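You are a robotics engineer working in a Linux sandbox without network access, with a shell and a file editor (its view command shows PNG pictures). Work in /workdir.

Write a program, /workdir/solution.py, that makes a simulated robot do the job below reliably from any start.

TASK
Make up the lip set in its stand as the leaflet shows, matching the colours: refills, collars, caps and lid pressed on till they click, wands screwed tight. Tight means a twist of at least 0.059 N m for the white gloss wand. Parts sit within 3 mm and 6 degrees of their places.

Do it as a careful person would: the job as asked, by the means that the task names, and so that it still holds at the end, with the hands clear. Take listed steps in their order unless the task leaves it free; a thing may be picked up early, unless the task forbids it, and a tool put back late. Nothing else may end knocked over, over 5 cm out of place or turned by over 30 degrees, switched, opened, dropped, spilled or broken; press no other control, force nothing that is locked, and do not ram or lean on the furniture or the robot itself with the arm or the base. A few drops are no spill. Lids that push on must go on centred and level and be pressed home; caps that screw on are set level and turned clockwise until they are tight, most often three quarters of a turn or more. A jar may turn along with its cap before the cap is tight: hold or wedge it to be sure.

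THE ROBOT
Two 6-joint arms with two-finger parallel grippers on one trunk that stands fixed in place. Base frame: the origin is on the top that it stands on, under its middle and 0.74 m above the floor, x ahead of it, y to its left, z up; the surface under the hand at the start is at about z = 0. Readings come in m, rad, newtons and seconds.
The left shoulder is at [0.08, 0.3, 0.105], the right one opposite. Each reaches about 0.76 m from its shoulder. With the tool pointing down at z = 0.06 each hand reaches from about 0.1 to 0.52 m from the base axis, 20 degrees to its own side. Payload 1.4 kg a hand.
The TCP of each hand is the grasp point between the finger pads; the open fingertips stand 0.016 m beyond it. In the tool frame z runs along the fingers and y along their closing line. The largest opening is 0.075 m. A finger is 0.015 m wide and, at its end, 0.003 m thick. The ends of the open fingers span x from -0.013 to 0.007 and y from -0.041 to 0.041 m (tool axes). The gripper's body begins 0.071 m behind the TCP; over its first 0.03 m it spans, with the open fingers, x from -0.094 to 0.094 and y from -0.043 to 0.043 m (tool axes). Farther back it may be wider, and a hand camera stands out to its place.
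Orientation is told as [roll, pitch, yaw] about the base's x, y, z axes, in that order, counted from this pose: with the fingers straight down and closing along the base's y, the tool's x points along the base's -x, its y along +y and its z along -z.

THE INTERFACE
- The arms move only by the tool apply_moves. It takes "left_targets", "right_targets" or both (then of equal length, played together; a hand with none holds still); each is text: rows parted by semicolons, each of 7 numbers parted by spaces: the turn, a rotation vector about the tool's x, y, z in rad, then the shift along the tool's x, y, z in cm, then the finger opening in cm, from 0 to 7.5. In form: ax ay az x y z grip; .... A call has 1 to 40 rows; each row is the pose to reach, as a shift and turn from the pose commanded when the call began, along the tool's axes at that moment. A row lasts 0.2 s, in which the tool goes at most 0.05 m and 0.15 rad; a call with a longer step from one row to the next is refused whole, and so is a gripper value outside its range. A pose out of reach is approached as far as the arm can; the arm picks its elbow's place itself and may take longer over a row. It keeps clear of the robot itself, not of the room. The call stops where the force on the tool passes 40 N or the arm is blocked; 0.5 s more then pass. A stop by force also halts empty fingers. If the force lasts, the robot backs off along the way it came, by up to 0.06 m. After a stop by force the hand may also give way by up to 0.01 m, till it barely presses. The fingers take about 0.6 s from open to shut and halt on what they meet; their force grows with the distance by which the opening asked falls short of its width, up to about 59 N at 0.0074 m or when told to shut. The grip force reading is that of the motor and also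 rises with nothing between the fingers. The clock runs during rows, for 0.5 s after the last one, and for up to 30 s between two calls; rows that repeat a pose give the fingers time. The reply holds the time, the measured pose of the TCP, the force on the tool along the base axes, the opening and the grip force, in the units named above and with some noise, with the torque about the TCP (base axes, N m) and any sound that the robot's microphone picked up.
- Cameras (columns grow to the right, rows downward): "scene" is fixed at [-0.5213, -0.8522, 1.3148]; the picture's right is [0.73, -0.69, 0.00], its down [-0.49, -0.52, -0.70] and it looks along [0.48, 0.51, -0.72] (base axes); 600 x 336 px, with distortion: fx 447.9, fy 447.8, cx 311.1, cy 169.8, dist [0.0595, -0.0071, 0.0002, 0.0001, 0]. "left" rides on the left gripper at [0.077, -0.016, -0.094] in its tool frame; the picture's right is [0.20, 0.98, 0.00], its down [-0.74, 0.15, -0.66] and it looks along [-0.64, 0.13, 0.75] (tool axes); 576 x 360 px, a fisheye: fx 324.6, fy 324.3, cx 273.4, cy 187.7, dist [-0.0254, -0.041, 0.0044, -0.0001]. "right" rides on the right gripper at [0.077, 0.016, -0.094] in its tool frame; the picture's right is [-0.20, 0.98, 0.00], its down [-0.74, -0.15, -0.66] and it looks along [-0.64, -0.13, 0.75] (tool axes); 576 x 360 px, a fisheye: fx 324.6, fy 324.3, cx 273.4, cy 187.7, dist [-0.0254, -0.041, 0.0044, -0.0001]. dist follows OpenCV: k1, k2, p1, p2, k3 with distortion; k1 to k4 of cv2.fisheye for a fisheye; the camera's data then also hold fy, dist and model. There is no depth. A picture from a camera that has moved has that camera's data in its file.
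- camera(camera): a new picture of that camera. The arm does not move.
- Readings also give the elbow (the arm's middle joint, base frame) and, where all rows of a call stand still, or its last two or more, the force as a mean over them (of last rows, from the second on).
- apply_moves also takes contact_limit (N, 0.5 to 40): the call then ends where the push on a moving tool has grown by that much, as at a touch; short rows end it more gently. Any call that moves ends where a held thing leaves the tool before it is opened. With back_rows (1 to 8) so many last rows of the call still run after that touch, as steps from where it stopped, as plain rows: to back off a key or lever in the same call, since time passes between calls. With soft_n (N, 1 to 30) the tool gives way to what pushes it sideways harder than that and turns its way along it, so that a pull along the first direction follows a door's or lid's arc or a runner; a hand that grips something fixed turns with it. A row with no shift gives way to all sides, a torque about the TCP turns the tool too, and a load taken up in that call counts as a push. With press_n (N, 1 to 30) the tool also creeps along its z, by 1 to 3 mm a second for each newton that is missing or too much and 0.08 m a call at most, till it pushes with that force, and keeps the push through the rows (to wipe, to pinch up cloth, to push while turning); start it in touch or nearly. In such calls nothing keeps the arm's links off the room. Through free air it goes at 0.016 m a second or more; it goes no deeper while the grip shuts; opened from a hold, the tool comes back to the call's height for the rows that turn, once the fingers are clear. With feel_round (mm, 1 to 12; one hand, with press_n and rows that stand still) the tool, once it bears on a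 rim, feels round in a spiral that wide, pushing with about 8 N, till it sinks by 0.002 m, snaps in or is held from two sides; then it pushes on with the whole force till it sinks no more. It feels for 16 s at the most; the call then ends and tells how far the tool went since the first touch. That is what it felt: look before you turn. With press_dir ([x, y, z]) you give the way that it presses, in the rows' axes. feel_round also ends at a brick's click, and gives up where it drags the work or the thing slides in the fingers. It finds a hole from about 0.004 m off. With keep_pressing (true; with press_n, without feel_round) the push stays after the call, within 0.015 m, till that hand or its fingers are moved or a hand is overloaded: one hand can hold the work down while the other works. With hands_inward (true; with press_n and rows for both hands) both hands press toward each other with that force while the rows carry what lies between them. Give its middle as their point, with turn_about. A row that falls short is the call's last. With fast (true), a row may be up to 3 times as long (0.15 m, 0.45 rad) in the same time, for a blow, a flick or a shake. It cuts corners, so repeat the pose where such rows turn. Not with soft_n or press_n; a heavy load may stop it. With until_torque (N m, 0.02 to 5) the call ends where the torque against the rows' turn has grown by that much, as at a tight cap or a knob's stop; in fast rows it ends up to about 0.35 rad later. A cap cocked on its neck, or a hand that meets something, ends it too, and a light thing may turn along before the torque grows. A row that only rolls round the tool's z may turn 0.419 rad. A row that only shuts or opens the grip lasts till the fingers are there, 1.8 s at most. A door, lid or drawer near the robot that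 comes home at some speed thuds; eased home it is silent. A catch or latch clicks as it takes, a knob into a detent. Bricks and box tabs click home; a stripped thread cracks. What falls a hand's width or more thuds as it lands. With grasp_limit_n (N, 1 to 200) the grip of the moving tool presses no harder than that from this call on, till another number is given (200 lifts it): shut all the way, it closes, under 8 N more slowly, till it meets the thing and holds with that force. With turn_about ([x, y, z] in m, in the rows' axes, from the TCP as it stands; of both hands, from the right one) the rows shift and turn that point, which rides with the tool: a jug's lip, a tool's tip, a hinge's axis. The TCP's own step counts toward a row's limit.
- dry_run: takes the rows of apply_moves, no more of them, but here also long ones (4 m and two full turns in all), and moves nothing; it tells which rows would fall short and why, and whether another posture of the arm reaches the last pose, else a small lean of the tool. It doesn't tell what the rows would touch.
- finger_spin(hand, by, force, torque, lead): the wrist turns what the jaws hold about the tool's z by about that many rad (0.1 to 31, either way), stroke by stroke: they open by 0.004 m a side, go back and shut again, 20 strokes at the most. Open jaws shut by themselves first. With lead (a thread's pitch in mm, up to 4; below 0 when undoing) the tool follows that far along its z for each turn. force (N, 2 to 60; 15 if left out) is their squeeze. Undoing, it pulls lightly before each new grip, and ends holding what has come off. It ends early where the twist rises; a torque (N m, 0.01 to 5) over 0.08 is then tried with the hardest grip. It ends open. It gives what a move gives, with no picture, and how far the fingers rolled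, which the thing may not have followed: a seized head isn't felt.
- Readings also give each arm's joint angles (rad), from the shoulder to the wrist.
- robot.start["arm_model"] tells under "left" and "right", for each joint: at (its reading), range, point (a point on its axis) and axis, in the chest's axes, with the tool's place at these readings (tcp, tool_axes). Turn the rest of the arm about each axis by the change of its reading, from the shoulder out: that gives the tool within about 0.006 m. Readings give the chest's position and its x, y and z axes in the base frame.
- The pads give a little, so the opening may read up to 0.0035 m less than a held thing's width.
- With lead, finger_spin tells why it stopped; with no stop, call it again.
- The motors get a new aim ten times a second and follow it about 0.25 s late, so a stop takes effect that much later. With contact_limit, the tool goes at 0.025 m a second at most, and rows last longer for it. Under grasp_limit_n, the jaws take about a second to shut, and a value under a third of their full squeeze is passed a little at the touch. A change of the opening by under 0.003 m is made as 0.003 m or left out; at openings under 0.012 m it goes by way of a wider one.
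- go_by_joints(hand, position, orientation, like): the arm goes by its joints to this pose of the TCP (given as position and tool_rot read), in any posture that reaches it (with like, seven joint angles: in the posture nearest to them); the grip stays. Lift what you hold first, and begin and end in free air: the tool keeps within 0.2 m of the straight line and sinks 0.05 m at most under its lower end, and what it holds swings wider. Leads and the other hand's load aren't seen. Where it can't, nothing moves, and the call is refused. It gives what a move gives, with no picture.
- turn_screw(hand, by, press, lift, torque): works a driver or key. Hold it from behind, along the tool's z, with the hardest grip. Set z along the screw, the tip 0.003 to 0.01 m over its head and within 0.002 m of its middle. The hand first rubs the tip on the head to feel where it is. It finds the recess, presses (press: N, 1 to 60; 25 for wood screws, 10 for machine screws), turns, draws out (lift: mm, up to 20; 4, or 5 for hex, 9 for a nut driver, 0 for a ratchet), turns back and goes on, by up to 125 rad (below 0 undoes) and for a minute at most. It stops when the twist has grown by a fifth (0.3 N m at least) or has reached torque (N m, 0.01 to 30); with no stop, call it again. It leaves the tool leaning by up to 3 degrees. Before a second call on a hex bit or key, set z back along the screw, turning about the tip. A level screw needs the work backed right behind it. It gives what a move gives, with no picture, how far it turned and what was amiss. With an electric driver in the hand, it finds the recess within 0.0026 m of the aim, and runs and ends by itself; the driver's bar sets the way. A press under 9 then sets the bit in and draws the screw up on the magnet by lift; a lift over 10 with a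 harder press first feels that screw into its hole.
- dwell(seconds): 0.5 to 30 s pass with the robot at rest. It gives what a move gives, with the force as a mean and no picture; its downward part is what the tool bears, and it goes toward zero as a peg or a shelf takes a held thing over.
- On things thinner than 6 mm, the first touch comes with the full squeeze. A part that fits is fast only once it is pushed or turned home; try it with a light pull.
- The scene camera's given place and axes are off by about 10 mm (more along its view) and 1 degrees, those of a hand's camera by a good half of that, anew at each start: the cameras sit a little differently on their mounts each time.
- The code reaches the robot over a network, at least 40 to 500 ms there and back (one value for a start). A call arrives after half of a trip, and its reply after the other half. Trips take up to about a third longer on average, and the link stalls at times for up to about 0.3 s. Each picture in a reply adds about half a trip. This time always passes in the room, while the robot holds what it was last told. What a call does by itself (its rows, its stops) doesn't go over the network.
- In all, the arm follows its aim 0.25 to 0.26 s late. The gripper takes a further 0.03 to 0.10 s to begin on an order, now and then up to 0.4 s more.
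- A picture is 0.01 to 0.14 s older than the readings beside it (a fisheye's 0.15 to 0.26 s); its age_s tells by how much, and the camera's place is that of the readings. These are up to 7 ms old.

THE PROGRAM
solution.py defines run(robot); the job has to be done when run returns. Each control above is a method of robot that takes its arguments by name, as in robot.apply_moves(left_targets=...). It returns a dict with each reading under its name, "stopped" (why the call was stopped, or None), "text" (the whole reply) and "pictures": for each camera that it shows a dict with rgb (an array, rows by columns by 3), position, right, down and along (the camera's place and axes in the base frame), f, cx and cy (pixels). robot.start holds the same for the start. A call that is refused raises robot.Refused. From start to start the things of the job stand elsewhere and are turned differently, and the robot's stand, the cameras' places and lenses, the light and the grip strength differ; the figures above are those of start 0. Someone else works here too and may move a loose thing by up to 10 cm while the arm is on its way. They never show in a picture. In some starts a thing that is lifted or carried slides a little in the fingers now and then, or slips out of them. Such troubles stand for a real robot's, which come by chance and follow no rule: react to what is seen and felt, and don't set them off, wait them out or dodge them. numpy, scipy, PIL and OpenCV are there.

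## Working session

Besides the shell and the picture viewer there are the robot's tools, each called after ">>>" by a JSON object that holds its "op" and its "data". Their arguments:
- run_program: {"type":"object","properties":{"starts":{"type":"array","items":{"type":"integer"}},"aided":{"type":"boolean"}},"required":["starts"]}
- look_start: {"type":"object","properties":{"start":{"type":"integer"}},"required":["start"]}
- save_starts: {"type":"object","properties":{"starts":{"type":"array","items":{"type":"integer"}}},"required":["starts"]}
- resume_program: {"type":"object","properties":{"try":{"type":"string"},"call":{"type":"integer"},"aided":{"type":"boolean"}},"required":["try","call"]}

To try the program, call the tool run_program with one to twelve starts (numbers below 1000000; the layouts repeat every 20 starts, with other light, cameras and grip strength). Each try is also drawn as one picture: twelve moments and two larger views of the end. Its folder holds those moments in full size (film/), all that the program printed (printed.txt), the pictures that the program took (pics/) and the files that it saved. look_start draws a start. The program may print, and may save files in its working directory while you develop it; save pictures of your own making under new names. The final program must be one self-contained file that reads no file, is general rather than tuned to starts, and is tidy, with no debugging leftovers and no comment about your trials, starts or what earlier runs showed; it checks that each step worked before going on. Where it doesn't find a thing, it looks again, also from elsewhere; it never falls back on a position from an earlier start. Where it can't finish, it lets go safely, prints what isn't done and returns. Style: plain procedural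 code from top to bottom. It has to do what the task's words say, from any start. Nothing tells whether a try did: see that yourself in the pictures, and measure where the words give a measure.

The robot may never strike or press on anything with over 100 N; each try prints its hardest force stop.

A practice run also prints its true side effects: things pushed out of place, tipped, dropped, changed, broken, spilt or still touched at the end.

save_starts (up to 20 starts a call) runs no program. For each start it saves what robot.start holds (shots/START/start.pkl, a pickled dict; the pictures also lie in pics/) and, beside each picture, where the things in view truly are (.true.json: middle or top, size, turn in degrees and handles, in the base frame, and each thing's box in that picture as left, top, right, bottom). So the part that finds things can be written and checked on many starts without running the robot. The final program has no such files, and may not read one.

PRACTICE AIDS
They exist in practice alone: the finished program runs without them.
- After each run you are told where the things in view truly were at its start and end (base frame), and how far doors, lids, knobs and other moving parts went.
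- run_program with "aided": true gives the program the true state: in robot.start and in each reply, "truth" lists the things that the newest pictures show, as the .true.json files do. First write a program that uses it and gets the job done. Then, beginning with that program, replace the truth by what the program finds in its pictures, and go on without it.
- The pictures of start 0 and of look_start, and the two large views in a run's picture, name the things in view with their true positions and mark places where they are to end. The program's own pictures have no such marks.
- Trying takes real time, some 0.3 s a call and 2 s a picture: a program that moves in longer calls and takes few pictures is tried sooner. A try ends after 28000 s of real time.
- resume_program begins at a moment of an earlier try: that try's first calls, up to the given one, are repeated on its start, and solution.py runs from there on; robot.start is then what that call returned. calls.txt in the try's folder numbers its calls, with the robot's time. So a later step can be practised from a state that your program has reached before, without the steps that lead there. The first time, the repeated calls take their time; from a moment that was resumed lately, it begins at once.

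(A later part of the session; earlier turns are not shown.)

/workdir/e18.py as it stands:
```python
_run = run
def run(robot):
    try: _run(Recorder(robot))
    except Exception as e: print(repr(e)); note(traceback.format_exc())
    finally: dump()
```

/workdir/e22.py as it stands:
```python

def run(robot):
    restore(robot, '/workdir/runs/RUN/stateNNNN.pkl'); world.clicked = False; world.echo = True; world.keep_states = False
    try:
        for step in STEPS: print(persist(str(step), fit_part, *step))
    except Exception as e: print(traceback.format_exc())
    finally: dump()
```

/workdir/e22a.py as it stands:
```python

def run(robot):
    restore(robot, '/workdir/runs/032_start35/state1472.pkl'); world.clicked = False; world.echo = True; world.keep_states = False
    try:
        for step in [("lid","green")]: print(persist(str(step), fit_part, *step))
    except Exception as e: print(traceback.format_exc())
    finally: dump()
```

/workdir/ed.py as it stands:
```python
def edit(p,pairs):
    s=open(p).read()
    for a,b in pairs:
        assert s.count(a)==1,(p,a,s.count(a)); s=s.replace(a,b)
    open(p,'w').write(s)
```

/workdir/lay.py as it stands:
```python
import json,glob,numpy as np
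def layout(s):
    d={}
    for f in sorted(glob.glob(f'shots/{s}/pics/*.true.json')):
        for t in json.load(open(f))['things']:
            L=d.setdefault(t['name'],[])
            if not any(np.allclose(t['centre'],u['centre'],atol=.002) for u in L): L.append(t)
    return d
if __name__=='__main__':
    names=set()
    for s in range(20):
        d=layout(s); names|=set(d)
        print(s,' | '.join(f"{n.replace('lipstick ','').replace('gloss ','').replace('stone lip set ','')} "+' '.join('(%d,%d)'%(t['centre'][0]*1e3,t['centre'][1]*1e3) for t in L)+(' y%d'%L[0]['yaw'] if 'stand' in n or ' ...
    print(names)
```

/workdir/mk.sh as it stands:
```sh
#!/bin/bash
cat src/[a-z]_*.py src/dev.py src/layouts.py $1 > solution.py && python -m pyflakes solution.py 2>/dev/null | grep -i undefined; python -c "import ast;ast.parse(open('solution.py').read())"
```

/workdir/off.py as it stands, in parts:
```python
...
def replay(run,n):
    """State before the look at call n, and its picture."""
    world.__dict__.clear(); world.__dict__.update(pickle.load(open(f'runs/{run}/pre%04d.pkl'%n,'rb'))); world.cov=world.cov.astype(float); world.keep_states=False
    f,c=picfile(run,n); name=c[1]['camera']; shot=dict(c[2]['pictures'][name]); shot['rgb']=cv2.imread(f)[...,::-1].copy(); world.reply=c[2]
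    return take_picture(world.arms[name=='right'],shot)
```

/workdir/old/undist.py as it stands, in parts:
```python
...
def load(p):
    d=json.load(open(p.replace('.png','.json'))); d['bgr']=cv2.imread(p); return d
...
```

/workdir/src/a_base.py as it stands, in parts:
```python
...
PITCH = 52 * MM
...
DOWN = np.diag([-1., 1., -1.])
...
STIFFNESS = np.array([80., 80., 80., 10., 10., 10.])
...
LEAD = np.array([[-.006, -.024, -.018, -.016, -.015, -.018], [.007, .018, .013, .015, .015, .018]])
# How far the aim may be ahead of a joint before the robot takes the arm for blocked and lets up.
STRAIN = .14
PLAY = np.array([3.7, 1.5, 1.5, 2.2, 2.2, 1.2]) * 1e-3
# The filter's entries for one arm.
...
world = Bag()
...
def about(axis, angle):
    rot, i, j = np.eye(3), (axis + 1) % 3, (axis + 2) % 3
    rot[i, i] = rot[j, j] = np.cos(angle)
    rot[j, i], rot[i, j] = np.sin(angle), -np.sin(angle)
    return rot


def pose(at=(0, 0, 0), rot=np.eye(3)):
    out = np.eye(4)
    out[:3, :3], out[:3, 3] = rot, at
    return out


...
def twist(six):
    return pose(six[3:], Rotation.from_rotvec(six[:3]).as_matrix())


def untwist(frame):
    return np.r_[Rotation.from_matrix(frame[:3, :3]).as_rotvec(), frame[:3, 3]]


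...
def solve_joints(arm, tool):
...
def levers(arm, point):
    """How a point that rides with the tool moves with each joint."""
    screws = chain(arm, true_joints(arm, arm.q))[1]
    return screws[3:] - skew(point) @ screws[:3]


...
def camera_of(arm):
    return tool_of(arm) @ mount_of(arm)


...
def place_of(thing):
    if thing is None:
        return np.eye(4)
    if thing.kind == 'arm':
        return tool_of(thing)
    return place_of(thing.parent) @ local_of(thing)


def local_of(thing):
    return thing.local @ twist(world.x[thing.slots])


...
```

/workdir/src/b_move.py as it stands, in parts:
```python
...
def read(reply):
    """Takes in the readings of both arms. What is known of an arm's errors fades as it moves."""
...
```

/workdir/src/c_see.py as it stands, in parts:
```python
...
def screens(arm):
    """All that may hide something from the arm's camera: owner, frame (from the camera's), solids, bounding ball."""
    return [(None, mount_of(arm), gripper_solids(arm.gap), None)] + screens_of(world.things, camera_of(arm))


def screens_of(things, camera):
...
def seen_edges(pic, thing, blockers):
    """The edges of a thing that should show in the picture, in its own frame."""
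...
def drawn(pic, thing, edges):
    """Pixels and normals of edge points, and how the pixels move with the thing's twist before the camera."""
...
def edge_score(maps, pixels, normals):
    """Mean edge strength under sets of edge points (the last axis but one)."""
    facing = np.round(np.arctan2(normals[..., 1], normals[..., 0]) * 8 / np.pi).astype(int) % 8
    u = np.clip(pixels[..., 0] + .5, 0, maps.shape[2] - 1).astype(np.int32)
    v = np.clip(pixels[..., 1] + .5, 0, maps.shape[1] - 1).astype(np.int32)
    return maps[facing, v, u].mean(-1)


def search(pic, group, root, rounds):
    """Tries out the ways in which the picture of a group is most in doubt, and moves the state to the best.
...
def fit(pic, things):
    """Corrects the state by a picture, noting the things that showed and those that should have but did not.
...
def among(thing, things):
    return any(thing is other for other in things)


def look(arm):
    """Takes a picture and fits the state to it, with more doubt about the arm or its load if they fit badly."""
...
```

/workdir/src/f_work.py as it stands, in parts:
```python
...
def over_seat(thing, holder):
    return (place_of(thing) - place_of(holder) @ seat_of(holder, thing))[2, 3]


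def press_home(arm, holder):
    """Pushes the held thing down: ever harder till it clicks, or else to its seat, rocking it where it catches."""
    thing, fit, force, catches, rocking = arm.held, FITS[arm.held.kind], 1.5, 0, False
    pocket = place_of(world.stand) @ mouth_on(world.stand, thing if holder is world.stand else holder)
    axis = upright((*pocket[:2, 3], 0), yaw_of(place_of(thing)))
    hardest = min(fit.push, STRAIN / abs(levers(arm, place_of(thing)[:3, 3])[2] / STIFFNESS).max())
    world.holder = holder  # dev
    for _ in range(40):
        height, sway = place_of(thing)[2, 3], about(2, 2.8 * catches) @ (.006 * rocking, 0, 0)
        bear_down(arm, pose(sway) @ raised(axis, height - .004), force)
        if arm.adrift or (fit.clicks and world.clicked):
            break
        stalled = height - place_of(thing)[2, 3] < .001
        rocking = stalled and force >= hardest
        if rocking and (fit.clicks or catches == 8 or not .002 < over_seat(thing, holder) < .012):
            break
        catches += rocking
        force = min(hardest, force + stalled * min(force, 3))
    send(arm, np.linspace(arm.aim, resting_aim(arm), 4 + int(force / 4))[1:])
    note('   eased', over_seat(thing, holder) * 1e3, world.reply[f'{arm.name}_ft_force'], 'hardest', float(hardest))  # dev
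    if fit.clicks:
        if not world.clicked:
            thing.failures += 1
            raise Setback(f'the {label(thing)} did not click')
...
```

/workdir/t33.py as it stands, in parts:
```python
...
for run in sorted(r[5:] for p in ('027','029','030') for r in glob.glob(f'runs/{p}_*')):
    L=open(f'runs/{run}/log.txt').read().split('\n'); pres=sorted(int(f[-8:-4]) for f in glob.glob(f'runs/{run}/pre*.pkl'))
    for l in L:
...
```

```bash
cd /workdir && cat > t56.py <<'EOF'
from off import *
import re,random
def ratio(pic,thing):
    others, twin, scores = [each for each in screens(pic.arm) if each[0] is not thing], Bag(**vars(thing)), []; N=[]
    for change in [pose((shift, 0, 0)) for shift in (0, -PITCH, PITCH)]:
        twin.local = local_of(thing) @ change @ inv(twist(world.x[thing.slots]))
        edges = seen_edges(pic, twin, screens_of([twin], camera_of(pic.arm)) + others); N.append(len(edges))
        scores.append(edge_score(pic.sharp, *drawn(pic, twin, edges)[:2]) if len(edges) > 30 else 0)
    return max(scores[1:])/max(scores[0],1e-9),N
R=[]
for run in sys.argv[1:]:
    for f in sorted(glob.glob(f'runs/{run}/pre*.pkl'))[::2]:
        n=int(f[-8:-4])
        pic=replay(run,n); look(pic.arm,pic)
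        if among(world.stand,pic.shown): R.append((*ratio(pic,world.stand),run,n,world.stand.support,norm((place_of(world.stand)-camera_of(pic.arm))[:2,3])))
R.sort(key=lambda r:-r[0]); print(len(R),np.percentile([r[0] for r in R],[50,90,99,100]))
for r in R[:12]: print('%.2f'%r[0],*r[1:4],'sup %.2f dist %.2f'%r[4:])
EOF
(python t56.py 037_start94 037_start115 037_start80 037_start93 > o1.txt &  python t56.py 037_start96 037_start92 037_start97 037_start81 > o2.txt; wait); cat o1.txt o2.txt
```

```text
311 [0.65 0.88 0.96 0.97]
0.97 [120, 108, 95] 037_start93 731 sup 0.97 dist 0.08
0.97 [104, 123, 76] 037_start93 819 sup 0.93 dist 0.10
0.96 [127, 93, 119] 037_start80 620 sup 0.91 dist 0.14
0.96 [104, 112, 60] 037_start93 740 sup 0.95 dist 0.07
0.96 [106, 132, 85] 037_start93 827 sup 0.91 dist 0.09
0.95 [173, 134, 130] 037_start80 582 sup 0.96 dist 0.22
0.95 [139, 117, 138] 037_start80 140 sup 0.89 dist 0.24
0.95 [114, 111, 82] 037_start93 722 sup 1.00 dist 0.09
0.94 [187, 161, 137] 037_start94 104 sup 0.99 dist 0.13
0.94 [93, 117, 75] 037_start93 928 sup 0.99 dist 0.08
0.93 [167, 178, 102] 037_start93 443 sup 1.00 dist 0.08
0.93 [188, 236, 166] 037_start115 763 sup 0.91 dist 0.15
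319 [0.62 0.83 0.96 0.97]
0.97 [123, 114, 97] 037_start92 704 sup 0.89 dist 0.08
0.97 [105, 122, 81] 037_start92 672 sup 0.76 dist 0.04
0.96 [100, 119, 79] 037_start92 948 sup 1.00 dist 0.15
0.96 [122, 109, 91] 037_start92 695 sup 0.97 dist 0.09
0.96 [97, 115, 67] 037_start92 819 sup 0.95 dist 0.09
0.96 [130, 151, 90] 037_start92 968 sup 1.00 dist 0.13
0.95 [108, 117, 62] 037_start92 715 sup 0.89 dist 0.08
0.95 [150, 131, 154] 037_start97 11 sup 0.97 dist 0.42
0.95 [134, 154, 94] 037_start92 846 sup 0.99 dist 0.16
0.94 [205, 171, 155] 037_start97 78 sup 1.00 dist 0.13
0.92 [104, 119, 75] 037_start92 654 sup 0.85 dist 0.04
0.92 [113, 114, 94] 037_start92 953 sup 1.00 dist 0.14
```

```bash
cd /workdir && sed -e 's/RUN/037_start95/; s/NNNN/0197/; s/STEPS/[("collar","orange"),("collar","brown"),("collar","teal")]/' e22.py > e22a.py; ./mk.sh e22a.py; ls runs/037_start95/state01*
```

```text
runs/037_start95/state0112.pkl
runs/037_start95/state0125.pkl
runs/037_start95/state0149.pkl
runs/037_start95/state0162.pkl
runs/037_start95/state0182.pkl
runs/037_start95/state0197.pkl
```

>>> {"op": "resume_program", "data": {"try": "037_start95", "call": 197, "aided": true}}

```text
start 95: the program ran to its end; ended at 553 s after 105 calls; force stops 0; side effects: none; picture: runs/038_start95/film.png
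truly, at the start (base frame, m): stone lip set stand middle [0.436, -0.042, 0.015], turned -102.0 degrees; red lipstick case middle [0.309, 0.15, 0.026], turned 88.0 degrees; pink lipstick case middle [0.313, 0.274, 0.026], turned 88.0 degrees; purple lipstick case middle [0.311, 0.212, 0.026], turned 88.0 degrees; orange gloss tube middle [0.397, -0.305, 0.044], turned 93.0 degrees; brown gloss tube middle [0.4, -0.367, 0.044], turned 93.0 degrees; teal gloss tube middle [0.394, -0.243, 0.044], turned 93.0 degrees; green balm pot middle [0.34, 0.33, 0.02], turned 88.0 degrees; red lipstick refill middle [0.381, 0.209, 0.029], turned 88.0 degrees; gold lipstick cap middle [0.453, 0.269, 0.032], turned 88.0 degrees; pink lipstick refill middle [0.379, 0.147, 0.029], turned 88.0 degrees; gold lipstick cap middle [0.451, 0.207, 0.032], turned 88.0 degrees; purple lipstick refill middle [0.383, 0.271, 0.029], turned 88.0 degrees; gold lipstick cap middle [0.449, 0.145, 0.032], turned 88.0 degrees; gold gloss collar middle [0.324, -0.246, 0.01], turned 93.0 degrees; white gloss wand middle [0.466, -0.239, 0.05], turned 93.0 degrees
truly, at the end (base frame, m): stone lip set stand middle [0.436, -0.042, 0.015], turned -102.0 degrees; red lipstick case middle [0.309, 0.15, 0.026], turned 88.0 degrees; pink lipstick case middle [0.313, 0.274, 0.026], turned 88.0 degrees; purple lipstick case middle [0.311, 0.212, 0.026], turned 88.0 degrees; orange gloss tube middle [0.48, 0.033, 0.045], turned -102.0 degrees; brown gloss tube middle [0.47, -0.018, 0.045], turned 168.0 degrees; teal gloss tube middle [0.46, -0.069, 0.045], turned 78.0 degrees; green balm pot middle [0.34, 0.33, 0.02], turned 88.0 degrees; red lipstick refill middle [0.381, 0.209, 0.029], turned 88.0 degrees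; gold lipstick cap middle [0.453, 0.269, 0.032], turned 88.0 degrees; pink lipstick refill middle [0.379, 0.147, 0.029], turned 88.0 degrees; gold lipstick cap middle [0.451, 0.207, 0.032], turned 88.0 degrees; purple lipstick refill middle [0.383, 0.271, 0.029], turned 88.0 degrees; gold lipstick cap middle [0.449, 0.145, 0.032], turned 88.0 degrees; gold gloss collar middle [0.48, 0.033, 0.069], turned 121.0 degrees; white gloss wand middle [0.466, -0.239, 0.05], turned 93.0 degrees
0 53.20
[263 489s]    sink F 21.00 short -7.02 F [-0.9, -0.2, 25.5] None SNAP gap 16.60 52.90
[264 491s]    eased -0.63 [4.9, 3.6, 4.5] hardest 23.86
[268 496s]       look right share 0.88  missing [] held  cpu 0.13
[268 496s] left collar [   3.24    1.45 -826.23    0.01   -0.      0.31] 0.76 ERR [ -9.67 -50.78   0.31] tilt 0
[268 496s] checkpoint 268
True
[269 500s] ==== gold collar teal tube right tilt 16.00 cost 0.51 spot None
[271 504s]       look right share 0.96  missing [] held  cpu 0.08
[274 509s]       look right share 0.86  missing [] held  cpu 0.07
[274 509s] pick h 16.90 miss [ 0.69  8.16  1.61  2.32 -0.81  1.71] sup 0.93
[276 511s]       look right share 0.88  missing [] held  cpu 0.06
[276 511s] pick h 3.00 miss [-1.25 -7.04 -2.25 -2.19  0.62 -1.62] sup 0.93
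[278 515s] closed gap 16.80 force 28.70
[279 517s] checkpoint 279
[281 522s]       look right share 0.78  missing [] held 0.68 cpu 0.16
[283 525s]       look right share 0.85  missing [] held 0.75 cpu 0.19
[283 525s] over [   5.94 -137.     -5.7     0.01   -1.06   16.77] in hand [ 4.99 57.15  0.08 -0.5  -0.1   0.79] sup 0.75 0.70
[287 530s]       look right share 0.80  missing [] held 0.70 cpu 0.17
[287 530s]   hover [   0.02 -147.59   -0.38   -1.63   -0.45    5.05] sup 0.70 0.62 ERR [ -22.91 -103.48   25.  ] tilt 0
[288 535s]    slid [   0.08 -150.53   -0.35    5.     -0.28   -3.16] [-4.3, -3.2, 0.7]
[289 537s]    righted [-1.48  6.58  0.11  1.99 -0.19 -7.94] [-0.7, -1.4, -2.1]
[290 537s]       look right share 0.61  missing [] held 0.51 cpu 0.18
[290 537s]    seen [-0.15  6.22  0.71 -0.09  0.02 -8.12] 0.51 0.71 ERR [ -20.24 -101.43   11.86] tilt 0
[290 537s] ENTERED gold collar 0
[291 539s]    sink F 1.50 short 1.62 F [9.8, 4.6, 2.7] None  gap 16.80 28.30
[292 540s]    sink F 1.50 short 1.36 F [8.2, 4.6, 5.1] None  gap 16.80 29.00
[293 541s]    sink F 3.00 short 0.72 F [0.7, 0.9, 6.9] None  gap 16.80 28.70
[294 542s]    sink F 6.00 short -0.18 F [-2.7, -2.0, 8.8] None  gap 16.80 29.20
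[295 544s]    sink F 9.00 short -0.75 F [-0.4, -0.7, 13.2] None  gap 16.80 28.50
[296 545s]    sink F 12.00 short -1.35 F [2.2, 1.0, 17.7] None  gap 16.80 34.70
[297 546s]    sink F 15.00 short -2.62 F [-1.4, -0.5, 18.9] None SNAP gap 16.60 52.90
[298 548s]    eased -0.26 [-1.5, -1.5, 1.4] hardest 25.80
[302 552s]       look right share 0.89  missing [] held  cpu 0.18
[302 552s] left collar [ -0.51   0.66 683.36   0.02  -0.02   0.41] 0.74 ERR [ -19.68 -101.79    0.41] tilt 0
[302 552s] checkpoint 302
True
```

```bash
cd /workdir && grep -v "look right\|look left" runs/038_start95/log.txt | cut -c1-170 | head -60
```

```text
[198 388s] checkpoint 198
[202 394s] over [   1.48 -153.36   -3.97    0.13   -1.6    19.71] in hand [-0.42  5.37 -0.03  0.09 -0.08 -0.17] sup 0.74 0.67
[206 400s]   hover [  -6.7  -148.96   -6.58   -1.18   -0.58    5.71] sup 0.63 0.72 ERR [ 1.17  0.65 -0.34] tilt 9
[207 404s]    slid [  -8.22 -154.01   -6.71    5.34   -0.23   -2.96] [-4.6, -3.5, 0.5]
[208 407s]    righted [-1.16  5.76  0.07  2.56  0.19 -6.12] [-1.7, -0.8, -0.3]
[209 407s]    seen [ -0.11 -12.15  -0.09  -0.92   0.07  -5.88] 0.76 0.79 ERR [-0.53 -0.12  0.07] tilt 0
[209 407s] ENTERED gold collar 0
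[210 408s]    sink F 1.50 short 3.68 F [5.9, 4.7, 2.8] None  gap 16.80 27.60
[211 410s]    sink F 1.50 short 1.86 F [6.5, 5.9, 5.0] None  gap 16.80 27.60
[212 411s]    sink F 1.50 short 1.64 F [8.1, 6.0, 6.0] None  gap 16.80 27.90
[213 412s]    sink F 3.00 short 0.95 F [5.8, 3.5, 6.6] None  gap 16.80 28.30
[214 413s]    sink F 6.00 short -0.14 F [-0.7, -1.0, 9.4] None  gap 16.80 26.90
[215 414s]    sink F 6.00 short -0.12 F [-2.1, -2.2, 7.4] None  gap 16.80 28.00
[216 415s]    sink F 9.00 short -0.63 F [1.0, 1.7, 12.3] None  gap 16.80 27.40
[217 417s]    sink F 12.00 short -1.21 F [2.4, 2.0, 16.6] None  gap 16.80 33.70
[218 418s]    sink F 15.00 short -2.06 F [-0.2, -0.5, 18.8] None  gap 16.80 52.50
[219 419s]    sink F 18.00 short -4.83 F [0.8, 1.4, 21.4] None  gap 16.80 52.30
[220 420s]    sink F 18.00 short -5.19 F [-2.2, -1.5, 21.9] None  gap 16.80 52.50
[221 421s]    sink F 18.27 short -6.32 F [-0.9, 0.5, 23.1] None SNAP gap 16.80 52.20
[222 423s]    eased 0.26 [-3.2, -1.7, 0.3] hardest 18.27
[226 428s] left collar [ -2.33   1.04 819.44  -0.03   0.04  -0.1 ] 0.92 ERR [ 0.55  0.47 -0.11] tilt 0
[226 428s] checkpoint 226
[227 431s] ==== gold collar brown tube right tilt 24.00 cost 1.73 spot None
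[231 439s] pick h 16.90 miss [-1.06 -5.8  -1.47 -0.47  2.78 -0.4 ] sup 0.94
[233 441s] pick h 3.00 miss [ 2.64  0.84 -0.09  0.73  0.03 -0.8 ] sup 0.82
[237 448s] closed gap 16.80 force 25.70
[238 450s] checkpoint 238
[242 458s] over [  -3.66 -138.03   -0.32    0.06    0.1    13.43] in hand [ -1.75 -13.13   0.     1.27  -0.03   0.05] sup 0.58 0.63
[249 469s]   hover [  -7.57 -143.72    0.82   -1.29   -0.03    6.11] sup 0.58 0.66 ERR [-12.71 -52.02  26.06] tilt 0
[250 473s]    slid [  -6.65 -149.7     1.33    6.61    0.36   -3.74] [0.0, -0.4, 3.6]
[251 476s]    righted [-5.75  8.01  1.32  2.86  0.15 -8.69] [-5.6, -3.6, -2.9]
[252 476s]    seen [-7.87 30.07 -0.1   0.24  0.08 -8.26] 0.61 0.82 ERR [-10.07 -50.23  11.73] tilt 0
[252 476s] ENTERED gold collar 0
[253 477s]    sink F 1.50 short 1.75 F [9.4, 7.3, 4.2] None  gap 16.80 25.40
[254 478s]    sink F 1.50 short 1.19 F [8.2, 5.1, 5.2] None  gap 16.80 26.20
[255 480s]    sink F 3.00 short 0.42 F [1.7, 1.6, 7.2] None  gap 16.80 25.40
[256 481s]    sink F 6.00 short -0.75 F [-0.5, 0.5, 9.8] None  gap 16.80 26.00
[257 482s]    sink F 6.00 short -0.93 F [3.6, 2.9, 12.8] None  gap 16.80 25.30
[258 483s]    sink F 9.00 short -1.59 F [2.0, 2.1, 14.6] None  gap 16.80 26.00
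[259 484s]    sink F 12.00 short -1.90 F [1.6, 0.8, 16.4] None  gap 16.80 34.30
[260 486s]    sink F 15.00 short -2.75 F [-4.3, -2.5, 16.5] None  gap 16.60 53.00
[261 487s]    sink F 18.00 short -4.84 F [-0.4, -0.3, 21.4] None  gap 16.60 53.40
[262 488s]    sink F 18.00 short -5.04 F [-0.5, -0.9, 21.7] None  gap 16.60 53.20
[263 489s]    sink F 21.00 short -7.02 F [-0.9, -0.2, 25.5] None SNAP gap 16.60 52.90
[264 491s]    eased -0.63 [4.9, 3.6, 4.5] hardest 23.86
[268 496s] left collar [   3.24    1.45 -826.23    0.01   -0.      0.31] 0.76 ERR [ -9.67 -50.78   0.31] tilt 0
[268 496s] checkpoint 268
[269 500s] ==== gold collar teal tube right tilt 16.00 cost 0.51 spot None
[274 509s] pick h 16.90 miss [ 0.69  8.16  1.61  2.32 -0.81  1.71] sup 0.93
[276 511s] pick h 3.00 miss [-1.25 -7.04 -2.25 -2.19  0.62 -1.62] sup 0.93
[278 515s] closed gap 16.80 force 28.70
[279 517s] checkpoint 279
[283 525s] over [   5.94 -137.     -5.7     0.01   -1.06   16.77] in hand [ 4.99 57.15  0.08 -0.5  -0.1   0.79] sup 0.75 0.70
[287 530s]   hover [   0.02 -147.59   -0.38   -1.63   -0.45    5.05] sup 0.70 0.62 ERR [ -22.91 -103.48   25.  ] tilt 0
[288 535s]    slid [   0.08 -150.53   -0.35    5.     -0.28   -3.16] [-4.3, -3.2, 0.7]
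[289 537s]    righted [-1.48  6.58  0.11  1.99 -0.19 -7.94] [-0.7, -1.4, -2.1]
[290 537s]    seen [-0.15  6.22  0.71 -0.09  0.02 -8.12] 0.51 0.71 ERR [ -20.24 -101.43   11.86] tilt 0
[290 537s] ENTERED gold collar 0
[291 539s]    sink F 1.50 short 1.62 F [9.8, 4.6, 2.7] None  gap 16.80 28.30
[292 540s]    sink F 1.50 short 1.36 F [8.2, 4.6, 5.1] None  gap 16.80 29.00
```

```bash
cd /workdir && python - <<'EOF'
import pickle,sys,glob,numpy as np,re
exec(open('src/a_base.py').read())
np.set_printoptions(precision=3,suppress=True,linewidth=220)
out=[]
for d in sorted(glob.glob('runs/03[1-8]_*')):
    try: st,C=pickle.load(open(d+'/calls.pkl','rb')); L=open(d+'/log.txt').read().split('\n')
    except: continue
    if st['time_s']>0: continue
    info={}
    for l in L:
        m=re.search(r'^\[(\d+).* sink F ([\d.]+) short (\S+)',l)
        if m and float(m.group(2))>=18: info[int(m.group(1))]=float(m.group(2))
    for name,side in (('left',1),('right',-1)):
        arm=Bag(shoulder=np.array([.06,.3*side,.105]))
        def rd(r):
            roll,pitch,yaw=r[f'{name}_tool_rot']
            return pose(r[f'{name}_position'],about(2,yaw)@about(1,pitch)@about(0,roll)@DOWN)
        cmd=rd(st); prev=st
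        for i,(n,k,r) in enumerate(C,1):
            if n=='go_by_joints' and k['hand']==name:
                cmd=pose(k['position'],Rotation.from_euler('xyz',k['orientation']).as_matrix()@DOWN)
            if n=='apply_moves' and f'{name}_targets' in k:
                x=np.array([float(v) for v in k[f'{name}_targets'].split(';')[-1].split()])
                cmd=T=cmd@twist(np.r_[x[:3],x[3:6]/100])
                if r['stopped'] or 'out of reach' in r['text']: cmd=rd(r)
                if i in info and prev[f'{name}_ft_force'][2]>12:
                    low=r[f'{name}_ft_force'][2]<10
                    P=rd(prev if low else r); q=solve_joints(arm,P); Q=solve_joints(arm,T)
                    out.append((d[5:],i,info[i],bool(r['stopped']),low,(Q-q)[1:4],norm(T[:3,3]-P[:3,3]),norm(untwist(inv(P)@T)[:3]),r[f'{name}_ft_force'][2]))
            if 'left_position' in r: prev=r
out.sort(key=lambda x:-x[6])
for x in out[:36]: print(x[:5],x[5],'dist %.3f rot %.2f read %.1f'%x[6:])
EOF
```

```text
('037_start95', 364, 27.0, True, True) [0.189 0.141 0.184] dist 0.168 rot 0.51 read 2.5
('032_start15', 240, 24.0, False, False) [0.175 0.129 0.172] dist 0.157 rot 0.48 read 28.9
('032_start35', 598, 27.0, True, True) [0.187 0.133 0.146] dist 0.156 rot 0.47 read 4.1
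('032_start35', 367, 24.0, True, True) [0.179 0.13  0.152] dist 0.156 rot 0.46 read 5.4
('032_start35', 424, 27.0, True, True) [0.2   0.127 0.132] dist 0.156 rot 0.46 read 3.4
('032_start74', 863, 21.0, False, False) [0.166 0.114 0.194] dist 0.155 rot 0.47 read 27.5
('032_start35', 310, 27.0, True, True) [0.225 0.051 0.237] dist 0.154 rot 0.51 read 5.0
('032_start35', 485, 27.0, True, True) [0.218 0.057 0.214] dist 0.151 rot 0.49 read 5.0
('037_start95', 363, 24.0, False, False) [0.17  0.125 0.16 ] dist 0.151 rot 0.46 read 29.6
('037_start95', 227, 24.0, False, True) [0.179 0.127 0.145] dist 0.151 rot 0.45 read 4.9
('032_start35', 545, 27.0, True, True) [0.219 0.059 0.204] dist 0.150 rot 0.48 read 4.5
('037_start95', 426, 24.0, False, True) [0.18  0.114 0.16 ] dist 0.150 rot 0.45 read 3.7
('037_start95', 226, 24.0, False, False) [0.18  0.117 0.158] dist 0.149 rot 0.46 read 28.0
('037_start95', 425, 24.0, False, False) [0.18  0.11  0.162] dist 0.149 rot 0.45 read 27.1
('032_start74', 862, 21.0, False, False) [0.161 0.097 0.206] dist 0.148 rot 0.46 read 23.1
('032_start35', 253, 27.0, True, True) [0.221 0.05  0.214] dist 0.148 rot 0.49 read 4.2
('031_start74', 1015, 21.0, False, False) [0.161 0.111 0.156] dist 0.145 rot 0.43 read 27.3
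('031_start74', 1014, 21.0, False, False) [0.159 0.11  0.156] dist 0.143 rot 0.42 read 25.9
('032_start15', 239, 21.0, False, False) [0.156 0.118 0.143] dist 0.141 rot 0.42 read 26.6
('031_start74', 1013, 21.0, False, False) [0.156 0.102 0.167] dist 0.140 rot 0.42 read 26.0
('032_start15', 238, 21.0, False, False) [0.151 0.119 0.142] dist 0.139 rot 0.41 read 25.1
('032_start35', 422, 24.0, False, False) [0.173 0.12  0.108] dist 0.139 rot 0.40 read 28.9
('032_start74', 861, 18.0, False, False) [0.153 0.089 0.178] dist 0.138 rot 0.42 read 25.1
('032_start35', 366, 24.0, False, False) [0.178 0.077 0.168] dist 0.137 rot 0.42 read 23.2
('032_start15', 237, 21.0, False, False) [0.151 0.11  0.156] dist 0.137 rot 0.42 read 24.9
('032_start74', 860, 18.0, False, False) [0.15  0.091 0.176] dist 0.137 rot 0.42 read 23.7
('032_start35', 596, 24.0, False, False) [0.164 0.106 0.141] dist 0.135 rot 0.41 read 25.3
('032_start35', 308, 24.0, False, False) [0.172 0.084 0.174] dist 0.135 rot 0.43 read 22.7
('037_start95', 362, 21.0, False, False) [0.149 0.116 0.134] dist 0.135 rot 0.40 read 25.3
('032_start35', 597, 24.0, False, False) [0.156 0.121 0.123] dist 0.135 rot 0.40 read 27.2
('037_start95', 361, 21.0, False, False) [0.149 0.112 0.141] dist 0.134 rot 0.40 read 25.7
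('031_start74', 955, 21.0, False, False) [0.156 0.105 0.129] dist 0.134 rot 0.39 read 26.0
('031_start74', 954, 21.0, False, False) [0.154 0.107 0.128] dist 0.133 rot 0.39 read 25.8
('031_start74', 953, 21.0, False, False) [0.157 0.103 0.132] dist 0.133 rot 0.39 read 26.2
('032_start35', 483, 24.0, False, False) [0.166 0.089 0.163] dist 0.133 rot 0.42 read 23.2
('037_start95', 360, 21.0, False, False) [0.152 0.101 0.153] dist 0.133 rot 0.41 read 24.8
```

```bash
cd /workdir && python - <<'EOF'
from ed import edit
edit('src/f_work.py',[
("""    hardest = min(fit.push, STRAIN / abs(levers(arm, place_of(thing)[:3, 3])[2] / STIFFNESS).max())
""","""    hardest = min(fit.push, STRAIN * STIFFNESS[1] / abs(levers(arm, place_of(thing)[:3, 3])[2, 1]))
    lowest, highest = (-np.inf, .002) if fit.clicks else (.002, .012)
"""),
("""        if rocking and (fit.clicks or catches == 8 or not .002 < over_seat(thing, holder) < .012):
""","""        if rocking and (catches == 8 or not lowest < over_seat(thing, holder) < highest):
"""),
])
edit('src/a_base.py',[("""# How far the aim may be ahead of a joint before the robot takes the arm for blocked and lets up.
STRAIN = .14
""","""# How far the aim may be ahead of the shoulder before the robot takes the arm for blocked and lets up.
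STRAIN = .142
""")])
EOF
sed -n '/^def bear_down/,/^def put_down/p;/^def press_home/,/^def let_go/p' src/f_work.py | grep -v '# dev$'; ./mk.sh e18.py
```

```text
def bear_down(arm, place, force):
    """Steers the held thing to a place while pushing it down with a force, gripping hard enough that it won't slide."""
    q, lower = (joints_for(arm, holding_pose(arm.held, raised(place, height))) for height in (0, -.002))
    way = np.clip((lower - arm.q) / .005, -1, 1)
    reply = send(arm, np.linspace(arm.aim, pushing_aim(arm, q, way, place[:3, 3], -force * UP), 3)[1:],
                 grasp_limit_n=max(30, 3.3 * force))
    if reply['stopped'] or (force > 15 and reply[f'{arm.name}_ft_force'][2] < force / 3):
        cut_adrift(arm)


def put_down(arm, spot):
def press_home(arm, holder):
    """Pushes the held thing down: ever harder till it clicks, or else to its seat, rocking it where it catches."""
    thing, fit, force, catches, rocking = arm.held, FITS[arm.held.kind], 1.5, 0, False
    pocket = place_of(world.stand) @ mouth_on(world.stand, thing if holder is world.stand else holder)
    axis = upright((*pocket[:2, 3], 0), yaw_of(place_of(thing)))
    hardest = min(fit.push, STRAIN * STIFFNESS[1] / abs(levers(arm, place_of(thing)[:3, 3])[2, 1]))
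    lowest, highest = (-np.inf, .002) if fit.clicks else (.002, .012)
    for _ in range(40):
        height, sway = place_of(thing)[2, 3], about(2, 2.8 * catches) @ (.006 * rocking, 0, 0)
        bear_down(arm, pose(sway) @ raised(axis, height - .004), force)
        if arm.adrift or (fit.clicks and world.clicked):
            break
        stalled = height - place_of(thing)[2, 3] < .001
        rocking = stalled and force >= hardest
        if rocking and (catches == 8 or not lowest < over_seat(thing, holder) < highest):
            break
        catches += rocking
        force = min(hardest, force + stalled * min(force, 3))
    send(arm, np.linspace(arm.aim, resting_aim(arm), 4 + int(force / 4))[1:])
    if fit.clicks:
        if not world.clicked:
            thing.failures += 1
            raise Setback(f'the {label(thing)} did not click')
        return
    check_grip(arm)
    jolted(arm, holder)
    look(arm)
    if over_seat(thing, holder) > .004:
        raise Setback(f'the {label(thing)} is stuck on its way')


def let_go(arm, holder):
```

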